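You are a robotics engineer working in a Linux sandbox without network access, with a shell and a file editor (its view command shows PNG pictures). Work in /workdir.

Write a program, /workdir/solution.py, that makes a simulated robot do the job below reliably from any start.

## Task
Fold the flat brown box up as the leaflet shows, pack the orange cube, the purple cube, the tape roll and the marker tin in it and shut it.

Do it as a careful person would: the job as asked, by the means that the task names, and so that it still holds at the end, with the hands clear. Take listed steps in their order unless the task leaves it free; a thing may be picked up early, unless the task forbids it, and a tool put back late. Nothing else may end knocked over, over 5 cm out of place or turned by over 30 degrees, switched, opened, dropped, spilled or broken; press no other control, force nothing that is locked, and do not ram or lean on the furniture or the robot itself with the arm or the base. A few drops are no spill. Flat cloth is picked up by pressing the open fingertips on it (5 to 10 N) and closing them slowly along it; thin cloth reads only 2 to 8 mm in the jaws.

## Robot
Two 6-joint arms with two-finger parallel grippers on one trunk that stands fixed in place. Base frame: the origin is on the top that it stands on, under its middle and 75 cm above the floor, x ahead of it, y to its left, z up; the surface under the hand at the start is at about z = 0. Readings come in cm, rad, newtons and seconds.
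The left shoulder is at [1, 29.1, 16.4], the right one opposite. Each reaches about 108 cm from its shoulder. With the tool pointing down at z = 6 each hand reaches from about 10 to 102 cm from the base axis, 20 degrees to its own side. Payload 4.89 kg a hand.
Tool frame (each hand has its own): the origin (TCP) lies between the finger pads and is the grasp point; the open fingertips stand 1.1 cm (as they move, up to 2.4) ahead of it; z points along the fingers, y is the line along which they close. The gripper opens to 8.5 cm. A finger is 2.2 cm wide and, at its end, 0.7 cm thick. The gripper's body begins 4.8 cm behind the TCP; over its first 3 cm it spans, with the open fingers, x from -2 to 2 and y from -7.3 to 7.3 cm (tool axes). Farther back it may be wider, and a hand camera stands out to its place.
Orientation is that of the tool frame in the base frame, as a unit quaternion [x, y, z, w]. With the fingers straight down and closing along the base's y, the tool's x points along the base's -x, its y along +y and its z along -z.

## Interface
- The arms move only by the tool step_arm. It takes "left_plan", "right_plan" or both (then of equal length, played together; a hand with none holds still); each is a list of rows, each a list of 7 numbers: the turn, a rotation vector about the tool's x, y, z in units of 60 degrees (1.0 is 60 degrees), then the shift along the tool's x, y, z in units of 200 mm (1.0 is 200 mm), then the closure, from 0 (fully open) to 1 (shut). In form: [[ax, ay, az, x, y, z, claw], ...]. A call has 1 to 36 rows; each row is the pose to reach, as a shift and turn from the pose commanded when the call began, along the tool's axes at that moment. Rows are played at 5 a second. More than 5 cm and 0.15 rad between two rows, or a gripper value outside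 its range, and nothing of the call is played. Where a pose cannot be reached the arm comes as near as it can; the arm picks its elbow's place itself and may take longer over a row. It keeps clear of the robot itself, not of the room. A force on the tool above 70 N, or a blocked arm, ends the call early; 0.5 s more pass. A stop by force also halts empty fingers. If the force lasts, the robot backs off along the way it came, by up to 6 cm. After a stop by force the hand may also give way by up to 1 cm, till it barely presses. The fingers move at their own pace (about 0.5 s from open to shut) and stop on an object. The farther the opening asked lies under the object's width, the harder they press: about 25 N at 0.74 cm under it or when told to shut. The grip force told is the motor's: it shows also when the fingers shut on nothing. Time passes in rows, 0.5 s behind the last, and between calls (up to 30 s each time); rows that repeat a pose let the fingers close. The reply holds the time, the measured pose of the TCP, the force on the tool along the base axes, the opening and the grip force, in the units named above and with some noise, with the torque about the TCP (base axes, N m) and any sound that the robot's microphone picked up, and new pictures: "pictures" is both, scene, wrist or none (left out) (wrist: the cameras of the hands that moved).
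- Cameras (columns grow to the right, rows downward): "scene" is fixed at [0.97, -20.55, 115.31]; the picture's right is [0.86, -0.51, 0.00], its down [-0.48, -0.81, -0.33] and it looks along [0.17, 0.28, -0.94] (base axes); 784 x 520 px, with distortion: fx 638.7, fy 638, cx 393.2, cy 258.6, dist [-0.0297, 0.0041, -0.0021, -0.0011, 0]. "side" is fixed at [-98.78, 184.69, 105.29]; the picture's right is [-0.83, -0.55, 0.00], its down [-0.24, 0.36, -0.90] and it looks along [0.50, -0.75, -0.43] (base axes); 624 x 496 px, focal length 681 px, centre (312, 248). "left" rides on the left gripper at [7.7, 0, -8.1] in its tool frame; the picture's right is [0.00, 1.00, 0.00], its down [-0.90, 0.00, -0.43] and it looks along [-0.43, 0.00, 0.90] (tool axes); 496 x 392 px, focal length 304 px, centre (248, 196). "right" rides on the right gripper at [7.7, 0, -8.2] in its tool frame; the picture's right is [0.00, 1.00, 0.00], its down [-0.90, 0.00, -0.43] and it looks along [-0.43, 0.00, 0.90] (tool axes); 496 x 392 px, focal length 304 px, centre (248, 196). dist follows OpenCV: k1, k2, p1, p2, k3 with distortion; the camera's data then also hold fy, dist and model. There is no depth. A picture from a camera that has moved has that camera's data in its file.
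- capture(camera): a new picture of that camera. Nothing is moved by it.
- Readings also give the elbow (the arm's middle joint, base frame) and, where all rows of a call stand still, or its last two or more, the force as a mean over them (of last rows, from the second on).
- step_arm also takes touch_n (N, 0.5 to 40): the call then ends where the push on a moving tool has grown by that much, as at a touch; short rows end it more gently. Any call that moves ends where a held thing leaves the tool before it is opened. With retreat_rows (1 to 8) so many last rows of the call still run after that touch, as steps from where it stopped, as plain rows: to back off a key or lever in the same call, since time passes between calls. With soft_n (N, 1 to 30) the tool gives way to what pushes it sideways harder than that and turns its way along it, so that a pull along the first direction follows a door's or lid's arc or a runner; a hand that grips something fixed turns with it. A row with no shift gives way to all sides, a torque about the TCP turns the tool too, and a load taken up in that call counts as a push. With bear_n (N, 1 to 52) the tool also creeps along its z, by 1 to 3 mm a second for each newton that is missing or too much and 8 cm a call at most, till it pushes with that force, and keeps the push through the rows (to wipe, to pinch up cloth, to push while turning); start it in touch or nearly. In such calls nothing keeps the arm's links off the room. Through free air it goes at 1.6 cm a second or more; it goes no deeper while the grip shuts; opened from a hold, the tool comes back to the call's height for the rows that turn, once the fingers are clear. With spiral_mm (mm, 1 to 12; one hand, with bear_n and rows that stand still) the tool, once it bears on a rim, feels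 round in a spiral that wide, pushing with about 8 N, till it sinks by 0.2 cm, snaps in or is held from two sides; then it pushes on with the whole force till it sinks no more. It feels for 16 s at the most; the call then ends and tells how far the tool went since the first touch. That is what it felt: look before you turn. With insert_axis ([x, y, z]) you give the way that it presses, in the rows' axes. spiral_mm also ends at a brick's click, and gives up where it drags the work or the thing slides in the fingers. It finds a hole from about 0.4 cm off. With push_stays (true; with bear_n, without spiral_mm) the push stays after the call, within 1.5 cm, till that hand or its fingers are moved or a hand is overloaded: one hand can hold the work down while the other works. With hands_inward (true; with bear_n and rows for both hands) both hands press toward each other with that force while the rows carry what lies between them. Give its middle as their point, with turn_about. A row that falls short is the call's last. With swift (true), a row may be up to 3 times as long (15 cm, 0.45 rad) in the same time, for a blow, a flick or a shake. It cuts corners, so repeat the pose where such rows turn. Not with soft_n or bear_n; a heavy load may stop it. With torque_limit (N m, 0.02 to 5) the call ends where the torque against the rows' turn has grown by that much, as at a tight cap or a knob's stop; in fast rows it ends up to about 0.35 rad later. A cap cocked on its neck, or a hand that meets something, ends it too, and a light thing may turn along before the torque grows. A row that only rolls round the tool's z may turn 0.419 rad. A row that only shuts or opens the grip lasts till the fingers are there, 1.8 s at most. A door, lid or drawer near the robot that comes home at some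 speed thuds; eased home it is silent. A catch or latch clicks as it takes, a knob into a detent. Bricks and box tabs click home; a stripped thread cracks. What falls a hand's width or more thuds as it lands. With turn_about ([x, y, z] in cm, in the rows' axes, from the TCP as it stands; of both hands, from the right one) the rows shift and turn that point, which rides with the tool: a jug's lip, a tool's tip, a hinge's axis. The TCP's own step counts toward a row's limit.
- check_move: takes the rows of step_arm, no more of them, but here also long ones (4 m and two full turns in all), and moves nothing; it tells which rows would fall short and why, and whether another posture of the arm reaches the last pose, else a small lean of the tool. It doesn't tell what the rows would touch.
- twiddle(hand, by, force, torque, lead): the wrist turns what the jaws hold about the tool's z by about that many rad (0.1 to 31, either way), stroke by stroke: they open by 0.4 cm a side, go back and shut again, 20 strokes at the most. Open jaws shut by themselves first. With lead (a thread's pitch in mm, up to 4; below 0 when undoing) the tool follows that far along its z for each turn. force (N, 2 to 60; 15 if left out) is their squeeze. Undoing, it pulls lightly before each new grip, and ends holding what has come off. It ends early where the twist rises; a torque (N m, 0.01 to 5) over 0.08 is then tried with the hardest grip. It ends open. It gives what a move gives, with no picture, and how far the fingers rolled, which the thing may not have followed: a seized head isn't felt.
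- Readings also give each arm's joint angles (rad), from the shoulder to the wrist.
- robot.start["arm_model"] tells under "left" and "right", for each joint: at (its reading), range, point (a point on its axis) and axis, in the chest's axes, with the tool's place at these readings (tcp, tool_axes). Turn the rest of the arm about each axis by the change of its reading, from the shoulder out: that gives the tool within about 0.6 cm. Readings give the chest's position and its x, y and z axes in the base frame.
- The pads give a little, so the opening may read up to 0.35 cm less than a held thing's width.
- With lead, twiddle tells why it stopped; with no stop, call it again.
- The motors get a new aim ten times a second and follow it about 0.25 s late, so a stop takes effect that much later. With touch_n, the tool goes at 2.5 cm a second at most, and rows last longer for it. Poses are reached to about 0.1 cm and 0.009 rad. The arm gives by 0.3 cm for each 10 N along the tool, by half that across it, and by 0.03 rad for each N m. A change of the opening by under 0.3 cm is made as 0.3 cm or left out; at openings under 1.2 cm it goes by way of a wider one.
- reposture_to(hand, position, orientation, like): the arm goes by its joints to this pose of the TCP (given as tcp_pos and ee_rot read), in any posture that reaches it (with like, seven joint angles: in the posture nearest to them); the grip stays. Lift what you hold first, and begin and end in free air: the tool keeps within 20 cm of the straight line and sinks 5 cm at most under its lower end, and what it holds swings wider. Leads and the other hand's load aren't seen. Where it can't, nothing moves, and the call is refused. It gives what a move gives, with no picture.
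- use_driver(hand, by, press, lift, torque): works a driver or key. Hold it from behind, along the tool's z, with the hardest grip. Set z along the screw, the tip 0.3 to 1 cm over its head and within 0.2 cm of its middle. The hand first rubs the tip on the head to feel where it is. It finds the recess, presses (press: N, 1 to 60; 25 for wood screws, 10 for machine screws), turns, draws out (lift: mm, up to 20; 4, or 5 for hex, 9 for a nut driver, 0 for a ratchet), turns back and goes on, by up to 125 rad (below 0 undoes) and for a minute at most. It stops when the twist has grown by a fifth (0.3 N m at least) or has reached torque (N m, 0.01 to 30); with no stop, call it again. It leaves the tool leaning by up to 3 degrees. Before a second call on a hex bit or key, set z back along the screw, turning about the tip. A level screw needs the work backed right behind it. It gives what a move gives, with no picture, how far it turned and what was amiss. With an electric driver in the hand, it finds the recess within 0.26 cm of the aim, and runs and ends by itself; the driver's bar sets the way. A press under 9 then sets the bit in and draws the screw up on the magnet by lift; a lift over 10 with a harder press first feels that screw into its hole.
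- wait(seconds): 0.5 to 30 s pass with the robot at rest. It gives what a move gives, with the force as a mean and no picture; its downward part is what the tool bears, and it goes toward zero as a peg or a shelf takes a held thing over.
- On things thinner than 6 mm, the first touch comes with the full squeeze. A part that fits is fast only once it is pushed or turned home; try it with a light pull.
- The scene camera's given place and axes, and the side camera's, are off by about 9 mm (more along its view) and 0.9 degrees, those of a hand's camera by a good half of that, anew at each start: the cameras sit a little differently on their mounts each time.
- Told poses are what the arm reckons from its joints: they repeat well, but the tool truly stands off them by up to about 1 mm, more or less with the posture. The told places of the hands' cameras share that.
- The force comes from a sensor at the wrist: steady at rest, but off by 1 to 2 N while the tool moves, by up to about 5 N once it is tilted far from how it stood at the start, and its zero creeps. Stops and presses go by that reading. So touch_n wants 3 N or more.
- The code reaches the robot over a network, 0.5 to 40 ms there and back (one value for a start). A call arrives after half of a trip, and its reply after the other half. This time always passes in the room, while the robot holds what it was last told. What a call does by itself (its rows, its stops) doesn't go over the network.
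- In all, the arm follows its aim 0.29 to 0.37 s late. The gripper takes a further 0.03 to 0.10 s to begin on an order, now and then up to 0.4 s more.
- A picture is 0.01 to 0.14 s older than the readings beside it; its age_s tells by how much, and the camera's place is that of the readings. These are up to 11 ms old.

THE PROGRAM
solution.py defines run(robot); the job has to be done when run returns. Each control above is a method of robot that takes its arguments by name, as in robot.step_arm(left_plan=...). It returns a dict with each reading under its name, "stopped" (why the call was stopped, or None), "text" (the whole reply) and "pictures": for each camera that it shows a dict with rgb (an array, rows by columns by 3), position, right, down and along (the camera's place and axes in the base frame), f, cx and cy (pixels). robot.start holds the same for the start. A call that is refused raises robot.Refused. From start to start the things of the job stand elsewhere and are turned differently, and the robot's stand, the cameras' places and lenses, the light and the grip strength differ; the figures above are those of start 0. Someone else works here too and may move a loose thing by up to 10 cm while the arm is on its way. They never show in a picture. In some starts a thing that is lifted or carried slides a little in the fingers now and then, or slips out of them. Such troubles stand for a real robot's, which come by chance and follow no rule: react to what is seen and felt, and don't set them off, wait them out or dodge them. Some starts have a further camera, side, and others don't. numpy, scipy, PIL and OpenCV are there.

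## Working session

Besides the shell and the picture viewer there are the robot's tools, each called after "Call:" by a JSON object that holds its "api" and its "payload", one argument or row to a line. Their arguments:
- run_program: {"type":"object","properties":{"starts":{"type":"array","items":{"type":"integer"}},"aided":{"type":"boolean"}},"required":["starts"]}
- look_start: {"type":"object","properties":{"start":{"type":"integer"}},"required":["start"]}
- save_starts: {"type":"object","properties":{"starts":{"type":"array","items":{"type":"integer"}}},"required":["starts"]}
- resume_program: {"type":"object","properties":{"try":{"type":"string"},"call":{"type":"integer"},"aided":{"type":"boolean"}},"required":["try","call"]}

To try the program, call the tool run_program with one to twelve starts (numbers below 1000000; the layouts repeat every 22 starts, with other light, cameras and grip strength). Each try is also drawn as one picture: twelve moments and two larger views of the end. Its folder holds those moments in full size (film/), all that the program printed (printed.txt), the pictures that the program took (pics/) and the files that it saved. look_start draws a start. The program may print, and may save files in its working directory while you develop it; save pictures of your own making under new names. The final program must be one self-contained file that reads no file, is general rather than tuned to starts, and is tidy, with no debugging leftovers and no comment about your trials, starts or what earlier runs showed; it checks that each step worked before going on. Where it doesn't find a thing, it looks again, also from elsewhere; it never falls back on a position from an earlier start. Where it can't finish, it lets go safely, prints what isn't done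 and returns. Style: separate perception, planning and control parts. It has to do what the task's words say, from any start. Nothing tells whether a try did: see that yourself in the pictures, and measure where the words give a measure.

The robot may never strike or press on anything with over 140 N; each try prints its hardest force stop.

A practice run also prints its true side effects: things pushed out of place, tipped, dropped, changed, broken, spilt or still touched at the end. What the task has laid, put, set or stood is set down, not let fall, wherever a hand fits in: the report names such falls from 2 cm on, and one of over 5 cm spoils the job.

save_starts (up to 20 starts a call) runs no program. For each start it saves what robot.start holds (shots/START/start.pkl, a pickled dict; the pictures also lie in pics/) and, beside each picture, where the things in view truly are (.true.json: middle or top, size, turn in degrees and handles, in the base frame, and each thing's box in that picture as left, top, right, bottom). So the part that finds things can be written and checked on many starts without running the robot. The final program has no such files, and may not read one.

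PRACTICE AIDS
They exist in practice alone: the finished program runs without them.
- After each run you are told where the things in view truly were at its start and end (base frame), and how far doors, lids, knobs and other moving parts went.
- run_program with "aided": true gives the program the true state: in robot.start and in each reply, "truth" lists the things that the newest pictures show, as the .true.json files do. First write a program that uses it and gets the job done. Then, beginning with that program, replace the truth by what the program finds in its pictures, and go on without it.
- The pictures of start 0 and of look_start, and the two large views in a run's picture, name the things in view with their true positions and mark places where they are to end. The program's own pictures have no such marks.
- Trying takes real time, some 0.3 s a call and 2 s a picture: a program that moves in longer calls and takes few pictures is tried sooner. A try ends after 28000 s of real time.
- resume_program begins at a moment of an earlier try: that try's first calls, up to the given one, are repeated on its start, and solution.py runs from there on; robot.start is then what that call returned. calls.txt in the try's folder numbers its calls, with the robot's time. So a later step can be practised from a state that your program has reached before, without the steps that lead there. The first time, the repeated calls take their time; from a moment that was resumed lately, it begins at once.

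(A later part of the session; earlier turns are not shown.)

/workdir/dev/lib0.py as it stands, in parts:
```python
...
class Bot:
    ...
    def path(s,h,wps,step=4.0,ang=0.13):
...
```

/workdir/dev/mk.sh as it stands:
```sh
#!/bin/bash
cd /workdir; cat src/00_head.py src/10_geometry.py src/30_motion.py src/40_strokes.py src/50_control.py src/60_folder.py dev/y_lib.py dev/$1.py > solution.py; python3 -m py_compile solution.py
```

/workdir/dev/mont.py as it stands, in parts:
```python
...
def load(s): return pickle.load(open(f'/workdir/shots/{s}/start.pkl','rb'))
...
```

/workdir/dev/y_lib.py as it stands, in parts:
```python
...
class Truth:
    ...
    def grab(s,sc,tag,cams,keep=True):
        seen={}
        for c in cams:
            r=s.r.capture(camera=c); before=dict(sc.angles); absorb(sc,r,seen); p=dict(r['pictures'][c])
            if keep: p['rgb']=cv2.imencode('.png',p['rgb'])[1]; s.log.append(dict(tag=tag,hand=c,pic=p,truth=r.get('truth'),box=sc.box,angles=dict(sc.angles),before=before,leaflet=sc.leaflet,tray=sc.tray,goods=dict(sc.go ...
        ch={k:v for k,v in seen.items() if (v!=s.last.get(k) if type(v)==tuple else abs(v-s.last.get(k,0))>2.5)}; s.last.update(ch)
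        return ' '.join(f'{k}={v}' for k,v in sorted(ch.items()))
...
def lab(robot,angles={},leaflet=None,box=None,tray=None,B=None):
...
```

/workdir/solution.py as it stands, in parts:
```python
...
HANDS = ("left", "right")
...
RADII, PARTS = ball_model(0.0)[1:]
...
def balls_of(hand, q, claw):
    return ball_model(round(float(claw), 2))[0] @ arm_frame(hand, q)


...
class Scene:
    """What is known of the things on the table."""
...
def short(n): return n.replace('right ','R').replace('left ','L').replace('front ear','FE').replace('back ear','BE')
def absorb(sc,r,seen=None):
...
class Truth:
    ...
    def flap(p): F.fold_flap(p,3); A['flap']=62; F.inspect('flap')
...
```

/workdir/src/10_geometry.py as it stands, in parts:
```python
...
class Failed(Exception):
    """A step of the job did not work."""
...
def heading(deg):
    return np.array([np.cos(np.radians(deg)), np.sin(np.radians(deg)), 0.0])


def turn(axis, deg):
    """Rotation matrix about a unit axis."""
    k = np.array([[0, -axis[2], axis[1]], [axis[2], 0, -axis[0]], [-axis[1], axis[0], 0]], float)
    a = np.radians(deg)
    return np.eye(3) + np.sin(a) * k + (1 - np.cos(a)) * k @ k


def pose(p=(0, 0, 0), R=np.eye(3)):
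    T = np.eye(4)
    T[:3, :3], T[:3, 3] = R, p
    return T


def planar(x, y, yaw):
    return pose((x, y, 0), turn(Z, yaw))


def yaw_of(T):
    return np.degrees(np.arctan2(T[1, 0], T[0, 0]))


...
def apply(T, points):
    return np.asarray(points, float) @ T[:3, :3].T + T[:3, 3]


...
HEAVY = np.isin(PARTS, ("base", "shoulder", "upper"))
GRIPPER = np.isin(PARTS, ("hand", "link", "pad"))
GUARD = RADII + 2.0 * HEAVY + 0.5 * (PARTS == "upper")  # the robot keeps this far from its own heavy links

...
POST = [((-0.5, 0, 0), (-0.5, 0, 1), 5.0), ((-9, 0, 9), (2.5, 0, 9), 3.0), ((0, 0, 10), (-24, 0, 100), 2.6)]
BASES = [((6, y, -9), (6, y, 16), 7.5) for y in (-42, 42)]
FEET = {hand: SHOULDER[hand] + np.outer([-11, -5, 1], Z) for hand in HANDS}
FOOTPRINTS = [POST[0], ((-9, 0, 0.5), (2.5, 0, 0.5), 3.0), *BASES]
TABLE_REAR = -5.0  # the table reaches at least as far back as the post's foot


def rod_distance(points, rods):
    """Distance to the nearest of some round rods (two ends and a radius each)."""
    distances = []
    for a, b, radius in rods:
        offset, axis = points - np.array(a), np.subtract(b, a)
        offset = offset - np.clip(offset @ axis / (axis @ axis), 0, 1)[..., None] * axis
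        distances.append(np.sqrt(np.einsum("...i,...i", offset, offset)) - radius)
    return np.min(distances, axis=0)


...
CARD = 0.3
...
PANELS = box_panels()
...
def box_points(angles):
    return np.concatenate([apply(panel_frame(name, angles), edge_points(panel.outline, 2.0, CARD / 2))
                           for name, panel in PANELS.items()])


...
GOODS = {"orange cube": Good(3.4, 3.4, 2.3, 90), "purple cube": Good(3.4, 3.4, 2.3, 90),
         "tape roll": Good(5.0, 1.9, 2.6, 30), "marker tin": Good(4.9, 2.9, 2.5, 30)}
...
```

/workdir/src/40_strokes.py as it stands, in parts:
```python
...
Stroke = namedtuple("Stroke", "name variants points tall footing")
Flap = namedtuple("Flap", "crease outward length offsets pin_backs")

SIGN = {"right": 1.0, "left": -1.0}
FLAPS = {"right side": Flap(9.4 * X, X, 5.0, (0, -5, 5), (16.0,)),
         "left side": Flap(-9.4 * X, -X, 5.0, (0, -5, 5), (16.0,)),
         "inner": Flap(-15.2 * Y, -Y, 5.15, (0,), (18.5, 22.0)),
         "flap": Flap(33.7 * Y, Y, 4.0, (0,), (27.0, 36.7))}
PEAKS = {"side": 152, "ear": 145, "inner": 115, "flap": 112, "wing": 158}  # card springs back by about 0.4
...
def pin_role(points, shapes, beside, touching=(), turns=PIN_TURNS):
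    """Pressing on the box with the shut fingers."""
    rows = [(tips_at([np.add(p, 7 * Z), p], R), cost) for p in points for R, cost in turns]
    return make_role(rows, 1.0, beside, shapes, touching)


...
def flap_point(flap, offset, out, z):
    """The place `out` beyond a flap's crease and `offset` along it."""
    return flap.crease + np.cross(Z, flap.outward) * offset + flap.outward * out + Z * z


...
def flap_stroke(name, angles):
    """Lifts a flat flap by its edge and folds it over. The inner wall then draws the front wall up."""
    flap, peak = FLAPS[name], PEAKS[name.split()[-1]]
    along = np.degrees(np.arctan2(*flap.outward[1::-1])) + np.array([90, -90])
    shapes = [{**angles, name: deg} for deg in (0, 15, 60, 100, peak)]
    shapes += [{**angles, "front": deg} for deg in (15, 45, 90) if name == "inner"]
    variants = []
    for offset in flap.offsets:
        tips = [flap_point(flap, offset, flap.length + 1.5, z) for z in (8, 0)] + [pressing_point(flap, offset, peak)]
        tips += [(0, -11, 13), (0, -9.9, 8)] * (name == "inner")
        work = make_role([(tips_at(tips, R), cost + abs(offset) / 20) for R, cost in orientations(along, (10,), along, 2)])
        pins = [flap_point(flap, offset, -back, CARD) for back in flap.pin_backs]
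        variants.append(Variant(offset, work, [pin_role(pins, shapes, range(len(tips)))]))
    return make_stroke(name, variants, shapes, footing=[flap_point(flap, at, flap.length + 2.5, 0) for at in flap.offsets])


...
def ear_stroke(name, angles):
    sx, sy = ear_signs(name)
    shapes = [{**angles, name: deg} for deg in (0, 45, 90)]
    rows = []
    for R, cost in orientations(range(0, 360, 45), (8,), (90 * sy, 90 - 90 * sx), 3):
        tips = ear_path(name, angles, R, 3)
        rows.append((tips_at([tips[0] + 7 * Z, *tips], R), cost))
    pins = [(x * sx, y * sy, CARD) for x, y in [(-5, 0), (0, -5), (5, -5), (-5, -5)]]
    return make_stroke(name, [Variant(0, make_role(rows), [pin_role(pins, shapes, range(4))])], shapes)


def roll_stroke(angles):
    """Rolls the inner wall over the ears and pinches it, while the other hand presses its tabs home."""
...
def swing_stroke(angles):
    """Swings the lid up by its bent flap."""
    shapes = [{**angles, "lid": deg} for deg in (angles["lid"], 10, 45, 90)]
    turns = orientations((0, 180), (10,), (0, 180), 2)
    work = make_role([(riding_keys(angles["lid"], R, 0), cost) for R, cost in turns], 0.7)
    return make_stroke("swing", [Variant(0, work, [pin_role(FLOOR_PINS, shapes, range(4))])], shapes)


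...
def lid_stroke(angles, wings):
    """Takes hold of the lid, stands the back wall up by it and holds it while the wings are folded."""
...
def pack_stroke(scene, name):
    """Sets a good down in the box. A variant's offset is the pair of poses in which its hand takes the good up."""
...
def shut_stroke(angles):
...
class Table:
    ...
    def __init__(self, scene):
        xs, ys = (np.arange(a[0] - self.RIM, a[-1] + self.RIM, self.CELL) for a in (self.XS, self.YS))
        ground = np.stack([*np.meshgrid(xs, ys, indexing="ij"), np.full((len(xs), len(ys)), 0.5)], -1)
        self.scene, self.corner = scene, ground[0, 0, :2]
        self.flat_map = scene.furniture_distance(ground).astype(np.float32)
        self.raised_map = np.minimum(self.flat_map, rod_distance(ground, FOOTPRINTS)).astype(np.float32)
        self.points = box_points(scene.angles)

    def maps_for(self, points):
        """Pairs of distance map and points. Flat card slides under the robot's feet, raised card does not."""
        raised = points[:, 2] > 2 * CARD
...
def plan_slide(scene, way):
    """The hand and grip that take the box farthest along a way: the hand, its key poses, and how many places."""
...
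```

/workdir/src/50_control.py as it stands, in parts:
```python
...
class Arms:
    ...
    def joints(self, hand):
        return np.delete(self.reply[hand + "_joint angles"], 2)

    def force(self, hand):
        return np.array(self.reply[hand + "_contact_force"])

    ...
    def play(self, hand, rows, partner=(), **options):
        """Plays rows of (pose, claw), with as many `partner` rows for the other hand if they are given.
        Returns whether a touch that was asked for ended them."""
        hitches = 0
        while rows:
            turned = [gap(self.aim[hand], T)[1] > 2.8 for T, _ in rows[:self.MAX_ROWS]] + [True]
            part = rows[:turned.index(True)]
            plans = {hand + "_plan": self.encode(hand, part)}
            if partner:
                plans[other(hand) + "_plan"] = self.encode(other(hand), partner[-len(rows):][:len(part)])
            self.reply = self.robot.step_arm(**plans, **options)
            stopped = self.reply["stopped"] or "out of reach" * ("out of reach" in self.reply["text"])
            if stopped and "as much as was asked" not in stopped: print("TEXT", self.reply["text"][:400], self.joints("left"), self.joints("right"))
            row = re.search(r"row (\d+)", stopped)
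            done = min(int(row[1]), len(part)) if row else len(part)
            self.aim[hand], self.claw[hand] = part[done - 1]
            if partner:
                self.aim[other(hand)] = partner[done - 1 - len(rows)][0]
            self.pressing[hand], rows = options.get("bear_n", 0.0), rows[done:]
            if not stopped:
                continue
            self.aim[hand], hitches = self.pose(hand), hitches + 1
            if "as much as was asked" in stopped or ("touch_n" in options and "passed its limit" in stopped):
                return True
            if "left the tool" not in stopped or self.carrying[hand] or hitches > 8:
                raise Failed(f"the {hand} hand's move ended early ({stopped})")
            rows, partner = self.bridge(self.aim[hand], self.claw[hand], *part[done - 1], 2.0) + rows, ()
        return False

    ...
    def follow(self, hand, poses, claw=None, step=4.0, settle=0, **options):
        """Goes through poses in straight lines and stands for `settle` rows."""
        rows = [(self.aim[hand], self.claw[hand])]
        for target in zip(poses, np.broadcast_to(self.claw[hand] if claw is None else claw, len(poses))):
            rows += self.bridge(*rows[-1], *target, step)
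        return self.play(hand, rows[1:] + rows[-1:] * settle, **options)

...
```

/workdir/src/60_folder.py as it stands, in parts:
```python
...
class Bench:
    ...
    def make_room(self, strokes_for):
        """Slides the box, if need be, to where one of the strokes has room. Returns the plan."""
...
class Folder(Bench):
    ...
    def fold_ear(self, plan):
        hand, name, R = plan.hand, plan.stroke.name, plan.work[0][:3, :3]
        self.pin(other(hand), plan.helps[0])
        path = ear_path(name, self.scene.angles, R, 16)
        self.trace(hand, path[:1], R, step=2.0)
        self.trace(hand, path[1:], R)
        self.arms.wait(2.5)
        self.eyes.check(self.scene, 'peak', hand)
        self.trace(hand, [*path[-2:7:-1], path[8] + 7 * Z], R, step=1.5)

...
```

Call:
{"api": "resume_program", "payload": {
  "try": "071_start1",
  "call": 281,
  "aided": true
}}

```text
start 1: the program ran to its end; ended at 579 s after 27 calls; force stops 0; side effects: parcel front is still touched; parcel inner is still touched; parcel left side is still touched; parcel left back ear is still touched; picture: runs/072_start1/film.png
truly, at the start (base frame, cm): flat brown box middle [15.1, 22.5, 0.2], turned 17.0 degrees; orange cube middle [14.8, -15.2, 2.1], turned 10.0 degrees; flat brown box inside top [15.0, 22.6, 0.3], turned 17.0 degrees; purple cube middle [24.1, -14.8, 2.1], turned -2.0 degrees; tape roll middle [15.2, -25.7, 1.4], turned 3.0 degrees; marker tin middle [24.6, -25.2, 1.9], turned 3.0 degrees; flat box leaflet middle [44.9, 27.0, 13.3], turned -84.0 degrees; violet test lamp middle [48.6, -38.6, 4.2], turned 142.0 degrees; test lamp switch middle [46.7, -41.1, 3.0], turned to 7.0 degrees (shut -7.0, open 7.0); mailer box lid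 middle [79.0, 5.3, 7.5], turned to -0.0 degrees (shut 0.0, open 125.0); tracker power switch middle [49.5, -55.0, 5.1], turned to -7.0 degrees (shut -7.0, open 7.0); flat brown box right front ear middle [30.2, 14.1, 0.2], turned to -0.0 degrees (shut 90.0, open 0.0); log key middle [49.5, -60.0, 4.8], slid to -0.0 (shut 0.0, open 0.5); large mailer box middle [82.2, 5.2, 4.1], turned -91.0 degrees; blue marker box middle [71.5, -47.0, 3.4], turned -102.0 degrees; flat brown box right side middle [26.5, 26.0, 0.2], turned to 0.0 degrees (shut 90.0, open 0.0)
truly, at the end (base frame, cm): flat brown box middle [21.7, 27.3, 0.3], turned 20.0 degrees; orange cube middle [14.8, -15.2, 2.1], turned 10.0 degrees; flat brown box inside top [21.6, 27.5, 0.5], turned 20.0 degrees; purple cube middle [24.1, -14.8, 2.1], turned -2.0 degrees; tape roll middle [15.2, -25.7, 1.4], turned 3.0 degrees; marker tin middle [24.6, -25.2, 1.9], turned 3.0 degrees; flat brown box left front ear middle [18.7, 16.2, 2.9], turned to 90.1 degrees (shut 90.0, open 0.0); flat brown box wall top middle [24.8, 18.4, 5.4], turned to 88.2 degrees (shut 90.0, open 0.0); flat brown box inner wall middle [24.8, 18.7, 3.0], turned to 92.3 degrees (shut 90.0, open 0.0); flat brown box front wall middle [25.0, 18.0, 3.0], turned to 90.5 degrees (shut 90.0, open 0.0); flat brown box left side middle [12.8, 24.2, 2.8], turned to 89.3 degrees (shut 90.0, open 0.0); flat brown box right side middle [30.5, 30.5, 2.9], turned to 89.3 degrees (shut 90.0, open 0.0); flat brown box left back ear middle [12.2, 32.3, 2.7], turned to 127.9 degrees (shut 90.0, open 0.0); flat brown box right back ear middle [24.6, 39.0, 2.8], turned to 82.1 degrees (shut 90.0, open 0.0); flat brown box back wall middle [17.5, 39.0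, 0.2], turned to 0.7 degrees (shut 90.0, open 0.0); flat box leaflet middle [44.9, 27.0, 13.3], turned -84.0 degrees
truly, parts that move: test lamp switch turns from -7 (shut) to 7 (open) degrees: 7 at the start, 7 to 7 on the way, 7 at the end; mailer box lid turns from 0 (shut) to 125 (open) degrees: -0 at the start, -0 to -0 on the way, -0 at the end; tracker power switch turns from -7 (shut) to 7 (open) degrees: -7 at the start, -7 to -7 on the way, -7 at the end; flat brown box right front ear turns from 90 (shut) to 0 (open) degrees: -0 at the start, -21.4 to 146.5 on the way, 89.6 at the end; log key slides from 0 (shut) to 5 (open) mm: -0 at the start, -0 to -0 on the way, -0 at the end; flat brown box right side turns from 90 (shut) to 0 (open) degrees: 0 at the start, 0 to 143.9 on the way, 89.3 at the end; flat brown box right back ear turns from 90 (shut) to 0 (open) degrees: 0 at the start, -21.4 to 146.2 on the way, 82.1 at the end; flat brown box right lid wing turns from 90 (shut) to 0 (open) degrees: 0 at the start, 0 to 0.1 on the way, 0.1 at the end
[15.67 18.87] 40 [ 1.2  0.7 -0.4] [-0.03, 0.17, 0.01] 0.95 0.813 BOX=(15.7, 18.8, 0.2, 40.0, 0) LFE=89.6 Lside=89.3 RFE=89.6 Rside=89.3
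[18.05 22.05] 30 [ 0.6  0.  -0.3] [0.04, 0.12, 0.01] 0.95 0.735 BOX=(18.1, 22.0, 0.2, 30.0, 0)
[19.24 23.64] 25 [ 1.  -0.1  0. ] [0.02, 0.16, 0.0] 0.95 0.691 BOX=(19.3, 23.5, 0.2, 25.0, 0)
[19.84 24.44] 22 [ 0.7  0.7 -0.7] [-0.06, 0.04, 0.05] 0.95 0.667 BOX=(19.9, 24.3, 0.2, 22.0, 0)
[20.43 25.23] 20 [ 0.5  0.2 -0.7] [-0.06, 0.11, 0.02] 0.95 0.641 BOX=(20.5, 25.1, 0.2, 20.0, 0)
[21.02 26.02] 17 [ 0.5 -0.2 -0.4] [0.01, 0.18, 0.03] 0.95 0.614 BOX=(21.1, 25.9, 0.2, 18.0, 0)
[21.62 26.82] 15 [ 0.6 -5.3 -0.4] [-0.24, 0.04, 0.5] 1.0 0.585 BOX=(21.4, 26.6, 0.2, 17.0, 0) LBE=102.0
[22.1  27.46] 13 [  6.9 -14.8  -0.5] [-0.4, 0.03, 0.64] 1.12 0.557 BOX=(21.5, 26.9, 0.3, 18.0, 0) LBE=125.2
[22.57 28.09] 11 [ 15.7 -26.2  -2.5] [-0.53, -0.1, 0.63] 1.25 0.534 BOX=(21.7, 27.3, 0.3, 20.0, 1) LBE=127.9
```

Call:
{"api": "resume_program", "payload": {
  "try": "071_start15",
  "call": 181,
  "aided": true
}}

```text
start 15: the program ran to its end; ended at 409 s after 11 calls; force stops 0; side effects: parcel is still touched; picture: runs/073_start15/film.png
truly, at the start (base frame, cm): flat brown box middle [11.8, 20.0, 0.2], turned 13.0 degrees; orange cube middle [17.8, -19.5, 2.1], turned 16.0 degrees; flat brown box inside top [11.7, 20.2, 0.3], turned 13.0 degrees; purple cube middle [27.1, -18.0, 2.1], turned 4.0 degrees; tape roll middle [19.4, -29.9, 1.4], turned 9.0 degrees; marker tin middle [28.7, -28.4, 1.9], turned 9.0 degrees; flat box leaflet middle [41.2, 19.2, 13.3], turned -104.0 degrees; blue marker box middle [66.5, -47.0, 3.4], turned -102.0 degrees; tracker power switch middle [44.5, -55.0, 5.1], turned to -7.0 degrees (shut -7.0, open 7.0); mailer box lid middle [74.0, 5.3, 7.5], turned to -0.0 degrees (shut 0.0, open 125.0); violet test lamp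 middle [43.6, -38.6, 4.2], turned 142.0 degrees; test lamp switch middle [41.7, -41.1, 3.0], turned to 7.0 degrees (shut -7.0, open 7.0); log key middle [44.5, -60.0, 4.8], slid to -0.0 (shut 0.0, open 0.5); calibration key middle [44.5, -65.0, 4.8], slid to -0.0 (shut 0.0, open 0.5); large mailer box middle [77.2, 5.2, 4.1], turned -91.0 degrees; record key middle [44.5, -70.0, 4.8], slid to -0.0 (shut 0.0, open 0.5)
truly, at the end (base frame, cm): flat brown box middle [13.1, 14.8, 0.1], turned -15.0 degrees; orange cube middle [17.8, -19.5, 2.1], turned 16.0 degrees; flat brown box inside top [13.2, 15.0, 0.3], turned -15.0 degrees; purple cube middle [27.1, -18.0, 2.1], turned 4.0 degrees; tape roll middle [19.4, -29.9, 1.4], turned 9.0 degrees; flat brown box left side middle [3.7, 17.3, 2.6], turned to 81.6 degrees (shut 90.0, open 0.0); flat brown box right back ear middle [22.5, 22.6, 3.1], turned to 83.3 degrees (shut 90.0, open 0.0); flat brown box left front ear middle [3.9, 6.9, 3.0], turned to 81.9 degrees (shut 90.0, open 0.0); flat brown box back wall middle [16.3, 26.8, 0.2], turned to 0.1 degrees (shut 90.0, open 0.0); flat brown box left back ear middle [8.8, 26.1, 3.0], turned to 83.6 degrees (shut 90.0, open 0.0); flat brown box front wall middle [10.0, 2.8, 0.2], turned to 0.4 degrees (shut 90.0, open 0.0); flat brown box right side middle [22.6, 12.3, 2.6], turned to 79.5 degrees (shut 90.0, open 0.0); flat brown box right lid wing middle [29.9, 35.9, 0.2], turned to 0.1 degrees (shut 90.0, open 0.0); flat brown box lid middle [19.3, 38.3, 0.2], turned to -0.1 degrees (shut 90.0, open 0.0); flat brown box right front ear middle [17.4, 3.4, 3.1], turned to 81.8 degrees (shut 90.0, open 0.0); flat brown box wall top middle [9.2, 0.0, 0.2], turned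 to -0.0 degrees (shut 90.0, open 0.0)
truly, parts that move: tracker power switch turns from -7 (shut) to 7 (open) degrees: -7 at the start, -7 to -7 on the way, -7 at the end; mailer box lid turns from 0 (shut) to 125 (open) degrees: -0 at the start, -0 to -0 on the way, -0 at the end; test lamp switch turns from -7 (shut) to 7 (open) degrees: 7 at the start, 7 to 7 on the way, 7 at the end; log key slides from 0 (shut) to 5 (open) mm: -0 at the start, -0 to -0 on the way, -0 at the end; calibration key slides from 0 (shut) to 5 (open) mm: -0 at the start, -0 to -0 on the way, -0 at the end; record key slides from 0 (shut) to 5 (open) mm: -0 at the start, -0 to -0 on the way, -0 at the end; flat brown box right side turns from 90 (shut) to 0 (open) degrees: 0 at the start, 0 to 142.4 on the way, 79.5 at the end; flat brown box right back ear turns from 90 (shut) to 0 (open) degrees: 0 at the start, -17.4 to 147.7 on the way, 83.3 at the end

[ 6.24 12.37  4.94] [1.14 0.6  1.5  2.1  1.57 1.4 ] 1.515748 6.111026763916016
TEXT time_s: 406.0
left_tcp_pos: [7.86, 15.75, 2.71]
left_ee_rot: [0.985, -0.135, 0.082, -0.065]
left_contact_force: [-0.1, 7.4, 39.8]
left_still pressing with: 40
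left_wrist_torque: [0.23, 0.47, -0.02]
left_grip_width: 0.0
left_gripper_force: 17.0
left_joint angles: [1.175, -0.183, 0.0, 2.688, 2.477, 1.778, -2.236]
left_elbow: [2.41, 48.8, 58.21]
right_tcp_pos: [22.34, 25.17, 7.83]
right_ee_rot: [0.12 [ 1.18 -0.18  2.69  2.48  1.78 -2.24] [1.14 0.59 1.5  2.09 1.57 1.4 ]
the right hand's move ended early (out of reach)
[ 6.24 12.4   5.47] [1.14 0.59 1.5  2.09 1.57 1.4 ] 1.5854053 6.079429626464844
TEXT time_s: 406.9
left_tcp_pos: [7.86, 15.75, 2.71]
left_ee_rot: [0.985, -0.135, 0.082, -0.065]
left_contact_force: [-0.1, 7.2, 39.7]
left_still pressing with: 40
left_wrist_torque: [0.23, 0.46, -0.02]
left_grip_width: 0.0
left_gripper_force: 17.0
left_joint angles: [1.175, -0.183, 0.0, 2.688, 2.477, 1.778, -2.236]
left_elbow: [2.41, 48.8, 58.21]
right_tcp_pos: [22.34, 25.17, 7.83]
right_ee_rot: [0.12 [ 1.18 -0.18  2.69  2.48  1.78 -2.24] [1.14 0.59 1.5  2.09 1.57 1.4 ]
the right hand's move ended early (out of reach)
[ 6.24 12.4   5.47] [1.14 0.59 1.5  2.09 1.57 1.4 ] 1.5815125 6.096988677978516
TEXT time_s: 407.8
left_tcp_pos: [7.86, 15.74, 2.71]
left_ee_rot: [0.985, -0.135, 0.082, -0.065]
left_contact_force: [-0.3, 7.3, 39.7]
left_still pressing with: 40
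left_wrist_torque: [0.21, 0.44, -0.03]
left_grip_width: 0.0
left_gripper_force: 17.1
left_joint angles: [1.175, -0.183, 0.0, 2.688, 2.477, 1.778, -2.236]
left_elbow: [2.41, 48.8, 58.21]
right_tcp_pos: [22.34, 25.17, 7.83]
right_ee_rot: [0.12 [ 1.18 -0.18  2.69  2.48  1.78 -2.24] [1.14 0.59 1.5  2.09 1.57 1.4 ]
the right hand's move ended early (out of reach)
[ 6.24 12.4   5.47] [1.14 0.59 1.5  2.09 1.57 1.4 ] 1.5815125 6.096988677978516
TEXT time_s: 408.6
left_tcp_pos: [7.86, 15.74, 2.71]
left_ee_rot: [0.985, -0.135, 0.082, -0.065]
left_contact_force: [-0.2, 7.3, 39.8]
left_still pressing with: 40
left_wrist_torque: [0.2, 0.45, -0.03]
left_grip_width: 0.0
left_gripper_force: 17.4
left_joint angles: [1.175, -0.183, 0.0, 2.688, 2.477, 1.778, -2.236]
left_elbow: [2.41, 48.8, 58.21]
right_tcp_pos: [22.34, 25.17, 7.83]
right_ee_rot: [0.129 [ 1.18 -0.18  2.69  2.48  1.78 -2.24] [1.14 0.59 1.5  2.09 1.57 1.4 ]
the right hand's move ended early (out of reach)
[ 6.24 12.4   5.47] [1.14 0.59 1.5  2.09 1.57 1.4 ] 1.5815125 6.096988677978516
```

```bash
cd /workdir; cat > dev/o4.py <<'E'
import sys; sys.path.insert(0,'/workdir')
from solution import *
def pairs(ql,qr,cl=1,cr=1,n=4):
    A,B=balls_of('left',np.array(ql),cl),balls_of('right',np.array(qr),cr)
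    D=np.linalg.norm(A[:,None]-B,axis=-1)-RADII[:,None]-RADII
    for k in np.argsort(D.ravel())[:n]:
        i,j=np.unravel_index(k,D.shape); print('  L',i,PARTS[i],A[i],'R',j,PARTS[j],B[j],D[i,j].round(2))
if __name__=='__main__':
    pairs([1.175,-0.183,2.688,2.477,1.778,-2.236],[1.14,0.59,1.5,2.09,1.57,1.4],n=6)
    import glob
    # least gaps per part pair over all logged states
    best={}
    for f in glob.glob('runs/0[67]*/log.pkl'):
        for e in pickle.load(open(f,'rb')):
            r=e['reply']
            if 'left_joint angles' not in r: continue
            q=[np.delete(r[h+'_joint angles'],2) for h in HANDS]
            A,B=balls_of('left',q[0],e['claw']['left']),balls_of('right',q[1],e['claw']['right'])
            D=np.linalg.norm(A[:,None]-B,axis=-1)-RADII[:,None]-RADII
            for p in set(PARTS):
                for p2 in set(PARTS):
                    k=tuple(sorted((p,p2))); best[k]=min(best.get(k,99),D[PARTS==p][:,PARTS==p2].min())
    print({f'{a}-{b}':round(float(v),1) for (a,b),v in sorted(best.items(),key=lambda kv:kv[1]) if v<8})
E
OMP_NUM_THREADS=1 python3 dev/o4.py; cat dev/guard.py | head -30
```

```text
  L 25 wrist [13.2  28.14 26.67] R 34 wrist [22.08 25.09 28.26] 1.32
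  L 25 wrist [13.2  28.14 26.67] R 35 hand [22.08 25.09 24.56] 1.62
  L 25 wrist [13.2  28.14 26.67] R 36 hand [22.08 25.1  21.36] 2.78
  L 25 wrist [13.2  28.14 26.67] R 32 wrist [22.5  26.   32.26] 2.86
  L 25 wrist [13.2  28.14 26.67] R 31 wrist [20.83 22.37 32.26] 2.88
  L 25 wrist [13.2  28.14 26.67] R 38 hand [14.15 27.2  17.27] 3.49
{'pad-wrist': 1.4, 'wrist-wrist': 2.0, 'hand-hand': 2.2, 'link-wrist': 2.3, 'hand-wrist': 2.4, 'elbow-wrist': 2.4, 'fore-hand': 2.8, 'hand-link': 3.0, 'hand-pad': 3.1, 'hand-shoulder': 4.9, 'base-hand': 5.2, 'upper-wrist': 5.3, 'fore-wrist': 5.4, 'base-link': 5.7, 'base-pad': 6.1, 'hand-upper': 6.3, 'fore-link': 6.3, 'link-link': 6.8, 'elbow-hand': 6.8, 'link-pad': 6.8, 'pad-pad': 6.9, 'link-shoulder': 7.4}
import pickle,re,collections
for f in ('00_head','10_geometry','30_motion'): exec(open(f'/workdir/src/{f}.py').read())
np.set_printoptions(precision=2,suppress=True,linewidth=200)
D=pickle.load(open('/workdir/runs/016_start11/guard.pkl','rb'))
why=collections.Counter(); rows=[]
def nearest(h,q,cl,qo):
    b=balls_of(h,q,cl); far=np.flatnonzero(GRIPPER|(PARTS=='wrist')); hv=np.flatnonzero(HEAVY); res=[]
    def m(tag,A,ia,ra,B,ib,rb):
        d=np.linalg.norm(A[ia][:,None]-B[ib][None],axis=-1)-ra[ia][:,None]-rb[ib][None]; i,j=np.unravel_index(d.argmin(),d.shape); res.append((round(d.min(),1),tag,ia[i],ib[j]))
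    m('self',b,far,RADII,b,hv,GUARD); m('post',b,np.arange(6,len(b)),RADII,POST[:,:3],np.arange(len(POST)),POST[:,3]+.5)
    al=np.arange(len(b)); m('other',b,al,GUARD,balls_of(other(h),qo,1),al,GUARD); m('fore',b,np.flatnonzero(GRIPPER),RADII,b,np.flatnonzero(PARTS=='fore'),RADII+.5)
    res.append((round(np.minimum(q-JOINT_LOW,JOINT_HIGH-q).min()/.015,1),'joint',int(np.minimum(q-JOINT_LOW,JOINT_HIGH-q).argmin()),0))
    return min(res)
for h,Ts,cl,qo,t in D:
    m=re.search(r'\(row (\d+): ([^;]*);',t)
    if not m: why['ok' if 'REF' not in t else t[:60]]+=1; continue
    k=int(m[1])-1; why[m[2]]+=1; q=joints_for(h,Ts[k]); rows.append((*nearest(h,q,cl,qo),k,m[2][-25:],q,Ts[k][:3,3]))
print(why)
rows=[r for r in rows if r[4]>=11]; print(len(rows))
for r in sorted(rows,key=lambda r:-r[0])[:12]: print(*r)
```

```bash
cd /workdir; python3 - <<'E'
p='src/10_geometry.py'; s=open(p).read()
s=s.replace('''GUARD = RADII + 2.0 * HEAVY + 0.5 * (PARTS == "upper")''','''GUARD = RADII + 2.0 * HEAVY + 0.5 * np.isin(PARTS, ("upper", "wrist"))''')
s=s.replace('''BASES = [((6, y, -9), (6, y, 16), 7.5) for y in (-42, 42)]
''','')
s=s.replace('''FOOTPRINTS = [POST[0], ((-9, 0, 0.5), (2.5, 0, 0.5), 3.0), *BASES]
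''','')
s=s.replace('''def rod_distance(''','''def footprints(foot_radius):
    """The post's foot, its bracket and the arms' feet, as rods."""
    return [POST[0], ((-9, 0, 0.5), (2.5, 0, 0.5), 3.0)] + [(foot[0] - 9 * Z, foot[2], foot_radius) for foot in FEET.values()]


def rod_distance(''')
open(p,'w').write(s)
p='src/40_strokes.py'; s=open(p).read()
s=s.replace('''        self.raised_map = np.minimum(self.flat_map, rod_distance(ground, FOOTPRINTS)).astype(np.float32)
        self.points = box_points(scene.angles)
''','''        self.points = box_points(scene.angles)
        feet = footprints(10.6 if self.points[:, 2].max() > 2 else 8.0)
        self.raised_map = np.minimum(self.flat_map, rod_distance(ground, feet)).astype(np.float32)
''')
s=s.replace('''Flap = namedtuple("Flap", "crease outward length offsets pin_backs")''','''Flap = namedtuple("Flap", "crease outward length offsets pins")  # pins: along the crease and behind it''')
s=s.replace('''Flap(9.4 * X, X, 5.0, (0, -5, 5), (16.0,))''','''Flap(9.4 * X, X, 5.0, (0, -5, 5), [(0, 16), (-5, 16), (5, 16)])''')
s=s.replace('''Flap(-9.4 * X, -X, 5.0, (0, -5, 5), (16.0,))''','''Flap(-9.4 * X, -X, 5.0, (0, -5, 5), [(0, 16), (-5, 16), (5, 16)])''')
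s=s.replace('''(0,), (18.5, 22.0))''','''(0,), [(0, 18.5), (0, 22)])''')
s=s.replace('''Flap(33.7 * Y, Y, 4.0, (0,), (27.0, 36.7))''','''Flap(33.7 * Y, Y, 4.0, (0, -5, 5), [(0, 15), (-6, 15), (6, 15), (-6, 11), (6, 11)])''')
s=s.replace('''        tips += [(0, -11, 13), (0, -9.9, 8)] * (name == "inner")
''','''        tips += [flap_point(flap, offset, 3.0, flap.length + 4.0)] + [(0, -11, 13), (0, -9.9, 8)] * (name == "inner")
''')
s=s.replace('''        pins = [flap_point(flap, offset, -back, CARD) for back in flap.pin_backs]
''','''        pins = [flap_point(flap, at, -back, CARD) for at, back in flap.pins if at == offset or name == "flap"]
''')
s=s.replace('''[tips[0] + 7 * Z, *tips], R), cost))
    pins = [(x * sx''','''[tips[0] + 7 * Z, *tips, tips[1] + 6 * Z], R), cost))
    pins = [(x * sx''')
s=s.replace("[pin_role(pins, shapes, range(4))])], shapes)\n\n\ndef roll","[pin_role(pins, shapes, range(5))])], shapes)\n\n\ndef roll")
open(p,'w').write(s)
p='src/60_folder.py'; s=open(p).read()
s=s.replace("path[8] + 7 * Z]","path[8] + 6 * Z]")
open(p,'w').write(s)
E
dev/mk.sh z1
cat > dev/feas3.py <<'E'
import sys; sys.path.insert(0,'/workdir')
from solution import *
import json,glob
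def load(st):
    sc=Scene()
    for f in sorted(glob.glob(f'shots/{st}/pics/*.true.json')):
        t=json.load(open(f)); absorb(sc,{'truth':t if isinstance(t,list) else t['things']})
    if sc.tray is None: sc.tray=planar(7.5,-20,16)
    B=sc.box[1,3]<0; dx=5*(sc.box[1,3]>0 and st not in (8,15)); dy=45*(not B)
    sc.clutter=((planar(48.1+dx,10.1+dy,0),np.array([4.5,4.5,8])),(planar(28.3+dx,43.3+dy,-4),np.array([12,9,3.])),(planar(43.6+dx,-83.6+dy,142),np.array([4.5,7,9.])),(planar(77+dx,-39.8+dy,0),np.array([15,19,9.])))
    sc.angles=dict.fromkeys(PANELS,0.0)
    return sc
class FakeArms:
    reply={'time_s':0}
class Dry(Bench):
    moves=0
    def slide(s,way):
        hand,keys,count,claw=plan_slide(s.scene,way)
        if hand is None: raise Failed('no slide')
        s.scene.box=way[count-1]; s.moves+=1; s.out.append(f'>{"" if count==len(way) else "part"}({s.scene.box[0,3]:.0f},{s.scene.box[1,3]:.0f},{yaw_of(s.scene.box):.0f})')
    def inspect(s,*a): pass
import io,contextlib
def dry(st):
    sc=load(st); A=sc.angles; D=Dry(FakeArms,sc,None); D.out=[]; t0=time.time()
    def go(f):
        with contextlib.redirect_stdout(io.StringIO()): p=D.make_room(f)
        D.out.append(f'{short(p.stroke.name)[:6]}:{p.hand[0]}{p.room:.1f}'+('!!' if p.room<.8 else '')); return p
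    try:
        while (t:=[n for n in ('right side','left side') if A[n]<70]): A[go(lambda:[flap_stroke(n,A) for n in t]).stroke.name]=84
        while (t:=[n for n in PANELS if 'ear' in n and A[n]<70]): A[go(lambda:[ear_stroke(n,A) for n in t]).stroke.name]=84
        go(lambda:[flap_stroke('inner',A)]); A.update(front=47,inner=23)
        go(lambda:[roll_stroke(A)]); A.update(front=90,inner=90,rim=90)
        go(lambda:[flap_stroke('flap',A)]); A['flap']=62
        go(lambda:[swing_stroke(A)]); A['lid']=42
        go(lambda:[lid_stroke(A,['right wing','left wing'])]); A.update({'back':42,'lid':18,'flap':104,'right wing':87,'left wing':87}); sc.box=sc.box@planar(0,-3,0)
        while sc.goods:
            n=min(sc.goods,key=lambda n:GOODS[n].height); p=go(lambda:[pack_stroke(sc,n)]); del sc.goods[n]; sc.packed[n]=pose([*apply(p.work[1],[0,0,1.5])[:2],CARD])
        go(lambda:[shut_stroke(A)])
    except Failed as e: D.out.append('FAILED '+str(e))
    print(st,D.moves,f'{time.time()-t0:.0f}s',' '.join(D.out),flush=True)
if __name__=='__main__':
    for st in map(int,sys.argv[1:]): dry(st)
E
export OMP_NUM_THREADS=1; (python3 dev/feas3.py 1 4 9 0 2 3 5 6 7 8 > /tmp/fa.txt 2>&1 &) ; timeout 570 python3 dev/feas3.py 15 10 11 12 13 14 16 17 18 19 > /tmp/fb.txt 2>&1; cat /tmp/fa.txt /tmp/fb.txt
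```

```text
1 17 108s >(13,18,0) Rside:r3.0 >(16,18,25) Lside:l2.7 RFE:r3.0 >(23,11,15) RBE:l2.8 >(18,16,30) LFE:r2.8 >(12,13,50) LBE:l3.0 inner:r3.0 roll:l3.0 >(35,-7,50) flap:l3.0 >(12,14,75) swing:l3.0 >(12,14,75) >(12,14,75) >(12,14,75) >(12,14,75) >(12,14,75) >(12,14,75) >(12,14,75) >(12,14,75) >(12,14,75) >(12,14,75) FAILED the box does not come to a place with room to work
4 15 98s Rside:r2.2 >(16,18,25) Lside:l2.7 RFE:r2.6 >(22,15,10) LFE:r2.8 RBE:l2.7 >(11,14,55) LBE:l3.0 inner:r3.0 roll:l3.0 >(6,15,-35) flap:l0.3!! >(12,14,75) swing:l3.0 >(12,14,75) >(12,14,75) >(12,14,75) >(12,14,75) >(12,14,75) >(12,14,75) >(12,14,75) >(12,14,75) >(12,14,75) >(12,14,75) FAILED the box does not come to a place with room to work
Traceback (most recent call last):
  File "/workdir/dev/feas3.py", line 42, in <module>
    for st in map(int,sys.argv[1:]): dry(st)
                                     ~~~^^^^
  File "/workdir/dev/feas3.py", line 30, in dry
    while (t:=[n for n in PANELS if 'ear' in n and A[n]<70]): A[go(lambda:[ear_stroke(n,A) for n in t]).stroke.name]=84
                                                                ~~^^^^^^^^^^^^^^^^^^^^^^^^^^^^^^^^^^^^^
  File "/workdir/dev/feas3.py", line 26, in go
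    with contextlib.redirect_stdout(io.StringIO()): p=D.make_room(f)
                                                      ~~~~~~~~~~~^^^
  File "/workdir/solution.py", line 1230, in make_room
    goal = table.best_of(strokes)
  File "/workdir/solution.py", line 861, in best_of
    best = max(best, self.best_place(stroke), key=lambda entry: entry[0])
                     ~~~~~~~~~~~~~~~^^^^^^^^
  File "/workdir/solution.py", line 854, in best_place
    consider(node + rng.normal(0, spread, 3).round().astype(int), found[0][0] + 0.05)
             ~~~~~^~~~~~~~~~~~~~~~~~~~~~~~~~~~~~~~~~~~~~~~~~~~~~
TypeError: unsupported operand type(s) for +: 'NoneType' and 'int'
15 0 1s Rside:r2.0 FAILED there is no place with room for the left side
10 15 98s Rside:r2.6 >(16,18,25) Lside:l2.7 RFE:r3.0 >(24,14,5) RBE:l3.0 LFE:r2.9 >(13,13,50) LBE:l3.0 inner:r3.0 roll:l3.0 >(26,23,-5) flap:l3.0 >(11,16,80) swing:l3.0 >(12,14,75) >(12,14,75) >(12,14,75) >(12,14,75) >(12,14,75) >(12,14,75) >(12,14,75) >(12,14,75) >(12,14,75) >(12,14,75) FAILED the box does not come to a place with room to work
11 6 82s >part(14,-10,25) Rside:l3.0 >(20,16,75) Lside:r2.7 RFE:l3.0 LFE:r3.0 >(16,5,95) RBE:l2.6 >(16,11,45) LBE:l3.0 inner:r3.0 roll:r3.0 >(29,-11,-0) flap:l3.0 swing:l3.0 >(27,4,50) lid:l2.6 tape r:r2.5 marker:r3.0 orange:r3.0 purple:r2.5 shut:l1.8
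12 14 92s Rside:r2.8 >(23,16,10) Lside:l2.7 LFE:r3.0 RFE:r3.0 RBE:l3.0 >(13,13,50) LBE:l3.0 inner:r3.0 roll:l3.0 >(14,11,-35) flap:l3.0 >(10,19,90) swing:l3.0 >(12,14,75) >(12,14,75) >(12,14,75) >(12,14,75) >(12,14,75) >(12,14,75) >(12,14,75) >(12,14,75) >(12,14,75) >(12,14,75) FAILED the box does not come to a place with room to work
13 15 94s Rside:r3.0 >(19,17,20) Lside:l2.7 RFE:r2.7 LFE:r2.4 >(23,12,10) RBE:l3.0 >(13,13,50) LBE:l3.0 inner:r3.0 roll:l3.0 >(23,23,-5) flap:l1.4 >(12,14,75) swing:l3.0 >(12,14,75) >(12,14,75) >(12,14,75) >(12,14,75) >(12,14,75) >(12,14,75) >(12,14,75) >(12,14,75) >(12,14,75) >(12,14,75) FAILED the box does not come to a place with room to work
14 14 93s Lside:l3.0 Rside:r1.7 RFE:r3.0 LFE:r1.9 >(24,10,20) RBE:l3.0 >(20,8,35) LBE:l3.0 inner:r3.0 roll:r3.0 >(30,-6,50) flap:l3.0 >(12,14,75) swing:l3.0 >(12,14,75) >(12,14,75) >(12,14,75) >(12,14,75) >(12,14,75) >(12,14,75) >(12,14,75) >(12,14,75) >(12,14,75) >(12,14,75) FAILED the box does not come to a place with room to work
16 4 50s Lside:l2.3 >(16,12,40) Rside:l2.7 RFE:r3.0 LBE:l3.0 >(23,5,30) RBE:l3.0 LFE:r1.4 inner:r3.0 roll:r3.0 >(32,-20,15) flap:l3.0 swing:l3.0 >(30,-9,30) lid:l2.6 tape r:l1.0 marker:l3.0 orange:l2.9 purple:l2.5 shut:l1.8
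```

```bash
cd /workdir; pkill -f feas3; cat > dev/z2.py <<'E'
def run(robot):
    up={n:83 for n in PANELS if 'ear' in n or 'side' in n}
    F,a,sc,E=lab(robot,dict(up,front=90,rim=90,inner=90),(44.9,27,-84),(12.2,14,55),(20,-20,3),B=False); a.claw={'left':1.0,'right':1.0}
    grip=np.linalg.inv(sc.box)@a.pose('left')
    def at(c,corner,d,r,yaw):
        p=np.array(c)+r*heading(d)-turn(Z,yaw)@np.array([*corner,0]); return planar(p[0],p[1],yaw)
    def probe(c,corner,d,yaw,r0,r1):
        try:
            b=at(c,corner,d,r0,yaw); a.follow('left',[b@grip],step=1.5,settle=3); f0=a.force('left'); t0=a.reply['left_wrist_torque'][2]
            for r in np.arange(r0,r1,-.4):
                b=at(c,corner,d,r,yaw); a.follow('left',[b@grip],step=1.5,settle=2); f=a.force('left')-f0; t=a.reply['left_wrist_torque'][2]-t0
                if np.linalg.norm(f[:2])>3.5 or abs(t)>.25: break
            print(c[:2],corner,'dir',d,'r',round(r,1),'F',f,round(t,2),'pan',a.joints('left')[0],'box',b[:2,3],yaw,E.grab(sc,'',['left','scene'],False))
            a.follow('left',[at(c,corner,d,r0,yaw)@grip],step=1.5)
        except Failed as e: print(d,e)
    B=(6,42,0)
    for d,yaw in ((-115,55),(-100,55),(-85,55),(-70,55),(-55,60)): probe(B,(9.55,9.7),d,yaw,12.2,6.5)
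    a.follow('left',[planar(16,18,40)@grip],step=1.5)
    for d,yaw in ((-85,0),(-70,10),(-55,20),(-45,30)): probe(B,(-9.55,9.7),d,yaw,12.2,6.5)
    a.follow('left',[planar(16,18,40)@grip],step=1.5)
    for d,yaw in ((60,20),(35,0),(85,45)): probe((-.5,0,0),(-9.55,-9.9),d,yaw,9,3)
E
sed -i 's/print("TEXT", self.reply\["text"\]\[:400\], /print("STOP", stopped, /' src/50_control.py; dev/mk.sh z2
```

```text
(no output)
```

Call:
{"api": "resume_program", "payload": {
  "try": "071_start1",
  "call": 281,
  "aided": true
}}

```text
start 1: the program ran to its end; ended at 742 s after 153 calls; force stops 0; side effects: parcel front is still touched; parcel inner is still touched; parcel right side is still touched; parcel right back ear is still touched; picture: runs/074_start1/film.png
truly, at the start (base frame, cm): flat brown box middle [15.1, 22.5, 0.2], turned 17.0 degrees; orange cube middle [14.8, -15.2, 2.1], turned 10.0 degrees; flat brown box inside top [15.0, 22.6, 0.3], turned 17.0 degrees; purple cube middle [24.1, -14.8, 2.1], turned -2.0 degrees; tape roll middle [15.2, -25.7, 1.4], turned 3.0 degrees; marker tin middle [24.6, -25.2, 1.9], turned 3.0 degrees; flat box leaflet middle [44.9, 27.0, 13.3], turned -84.0 degrees; violet test lamp middle [48.6, -38.6, 4.2], turned 142.0 degrees; test lamp switch middle [46.7, -41.1, 3.0], turned to 7.0 degrees (shut -7.0, open 7.0); mailer box lid middle [79.0, 5.3, 7.5], turned to -0.0 degrees (shut 0.0, open 125.0); tracker power switch middle [49.5, -55.0, 5.1], turned to -7.0 degrees (shut -7.0, open 7.0); flat brown box right front ear middle [30.2, 14.1, 0.2], turned to -0.0 degrees (shut 90.0, open 0.0); log key middle [49.5, -60.0, 4.8], slid to -0.0 (shut 0.0, open 0.5); large mailer box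 middle [82.2, 5.2, 4.1], turned -91.0 degrees; blue marker box middle [71.5, -47.0, 3.4], turned -102.0 degrees; flat brown box right side middle [26.5, 26.0, 0.2], turned to 0.0 degrees (shut 90.0, open 0.0)
truly, at the end (base frame, cm): flat brown box middle [4.5, 21.5, 0.5], turned 20.0 degrees; orange cube middle [14.8, -15.2, 2.1], turned 10.0 degrees; flat brown box inside top [4.5, 21.6, 0.6], turned 20.0 degrees; purple cube middle [24.1, -14.8, 2.1], turned -2.0 degrees; tape roll middle [15.2, -25.7, 1.4], turned 3.0 degrees; marker tin middle [24.6, -25.2, 1.9], turned 3.0 degrees; flat brown box wall top middle [7.8, 12.7, 5.7], turned to 85.5 degrees (shut 90.0, open 0.0); flat brown box inner wall middle [7.7, 12.9, 3.3], turned to 94.8 degrees (shut 90.0, open 0.0); flat brown box front wall middle [7.9, 12.2, 3.2], turned to 90.6 degrees (shut 90.0, open 0.0); flat brown box left side middle [-4.3, 18.3, 3.1], turned to 89.2 degrees (shut 90.0, open 0.0); flat brown box right side middle [13.3, 24.7, 2.9], turned to 91.6 degrees (shut 90.0, open 0.0); flat brown box left back ear middle [-5.1, 28.5, 2.8], turned to 83.1 degrees (shut 90.0, open 0.0); flat brown box right back ear middle [9.6, 30.9, 2.7], turned to 150.8 degrees (shut 90.0, open 0.0); flat brown box back wall middle [0.3, 33.1, 0.2], turned to 1.5 degrees (shut 90.0, open 0.0); flat brown box lid middle [-3.8, 44.3, 0.2], turned to 0.0 degrees (shut 90.0, open 0.0); flat brown box left lid wing middle [-14.2, 40.8, 0.4], turned to 0.1 degrees (shut 90.0, open 0.0)
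truly, parts that move: test lamp switch turns from -7 (shut) to 7 (open) degrees: 7 at the start, 7 to 7 on the way, 7 at the end; mailer box lid turns from 0 (shut) to 125 (open) degrees: -0 at the start, -0 to -0 on the way, -0 at the end; tracker power switch turns from -7 (shut) to 7 (open) degrees: -7 at the start, -7 to -7 on the way, -7 at the end; flat brown box right front ear turns from 90 (shut) to 0 (open) degrees: -0 at the start, -0 to -0 on the way, -0 at the end; log key slides from 0 (shut) to 5 (open) mm: -0 at the start, -0 to -0 on the way, -0 at the end; flat brown box right side turns from 90 (shut) to 0 (open) degrees: 0 at the start, 0 to 91.6 on the way, 91.6 at the end; flat brown box wall top turns from 90 (shut) to 0 (open) degrees: 88.7 at the start, 85.5 to 88.7 on the way, 85.5 at the end; flat brown box inner wall turns from 90 (shut) to 0 (open) degrees: 91.8 at the start, 91.8 to 94.8 on the way, 94.8 at the end
(6, 42) (9.55, 9.7) dir -115 r 9.8 F [-0.7 -3.6  0.1] 0.23 pan 1.002 box [ 4.33 19.73] 55 BOX=(4.3, 19.6, 0.2, 55.0, 0) Lside=89.3 Rside=89.3
(6, 42) (9.55, 9.7) dir -100 r 9.4 F [ 0.2 -3.5 -0.6] 0.26 pan 0.939 box [ 6.84 19.36] 55 BOX=(6.8, 19.1, 0.2, 56.0, 0)
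(6, 42) (9.55, 9.7) dir -85 r 8.2 F [ 1.6 -4.8  0. ] 0.0 pan 0.85 box [ 9.18 20.44] 55 BOX=(9.4, 20.2, 0.2, 55.0, 0) RBE=94.6
(6, 42) (9.55, 9.7) dir -70 r 9.0 F [ 0.3 -4.5 -0.2] 0.27 pan 0.799 box [11.55 20.16] 55 BOX=(11.4, 19.9, 0.2, 56.0, 0) RBE=82.3
(6, 42) (9.55, 9.7) dir -55 r 9.4 F [ 2.9 -6.5  0.5] 0.16 pan 0.663 box [15.02 21.18] 60 BOX=(15.2, 20.8, 0.2, 60.0, 0) inner=92.7
(6, 42) (-9.55, 9.7) dir -85 r 8.2 F [ 1.9 -4.7 -0.7] -0.17 pan 0.846 box [16.26 24.13] 0 BOX=(16.5, 23.9, 0.2, 0.0, 0) LBE=112.0
(6, 42) (-9.55, 9.7) dir -70 r 9.0 F [ 4.6 -7.9  0.1] -0.02 pan 0.67 box [20.17 25.65] 10 BOX=(20.4, 25.2, 0.2, 10.0, 0) rim=86.9
(6, 42) (-9.55, 9.7) dir -55 r 9.4 F [ 6.6 -7.9 -1.1] 0.03 pan 0.475 box [23.68 28.45] 20 BOX=(24.0, 28.1, 0.2, 20.0, 0) LBE=96.2
(6, 42) (-9.55, 9.7) dir -45 r 9.4 F [ 4.6 -3.5  0.4] -0.01 pan 0.298 box [25.77 31.73] 30 BOX=(26.1, 31.5, 0.2, 30.0, 0) LBE=83.2
(-0.5, 0) (-9.55, -9.9) dir 60 r 5.0 F [1.7 7.2 1.8] -0.34 pan 1.15 box [ 7.59 16.9 ] 20 BOX=(7.8, 17.1, 0.2, 19.0, 0)
(-0.5, 0) (-9.55, -9.9) dir 35 r 5.0 F [ 6.7 10.6  1.1] -0.54 pan 1.138 box [13.15 12.77] 0 BOX=(13.6, 12.8, 0.2, -2.0, 0)
(-0.5, 0) (-9.55, -9.9) dir 85 r 8.6 F [ 2.2 10.7 -0.6] 0.11 pan 1.173 box [ 0.   22.32] 45 BOX=(4.5, 21.5, 0.4, 20.0, 1) RBE=151.8
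```

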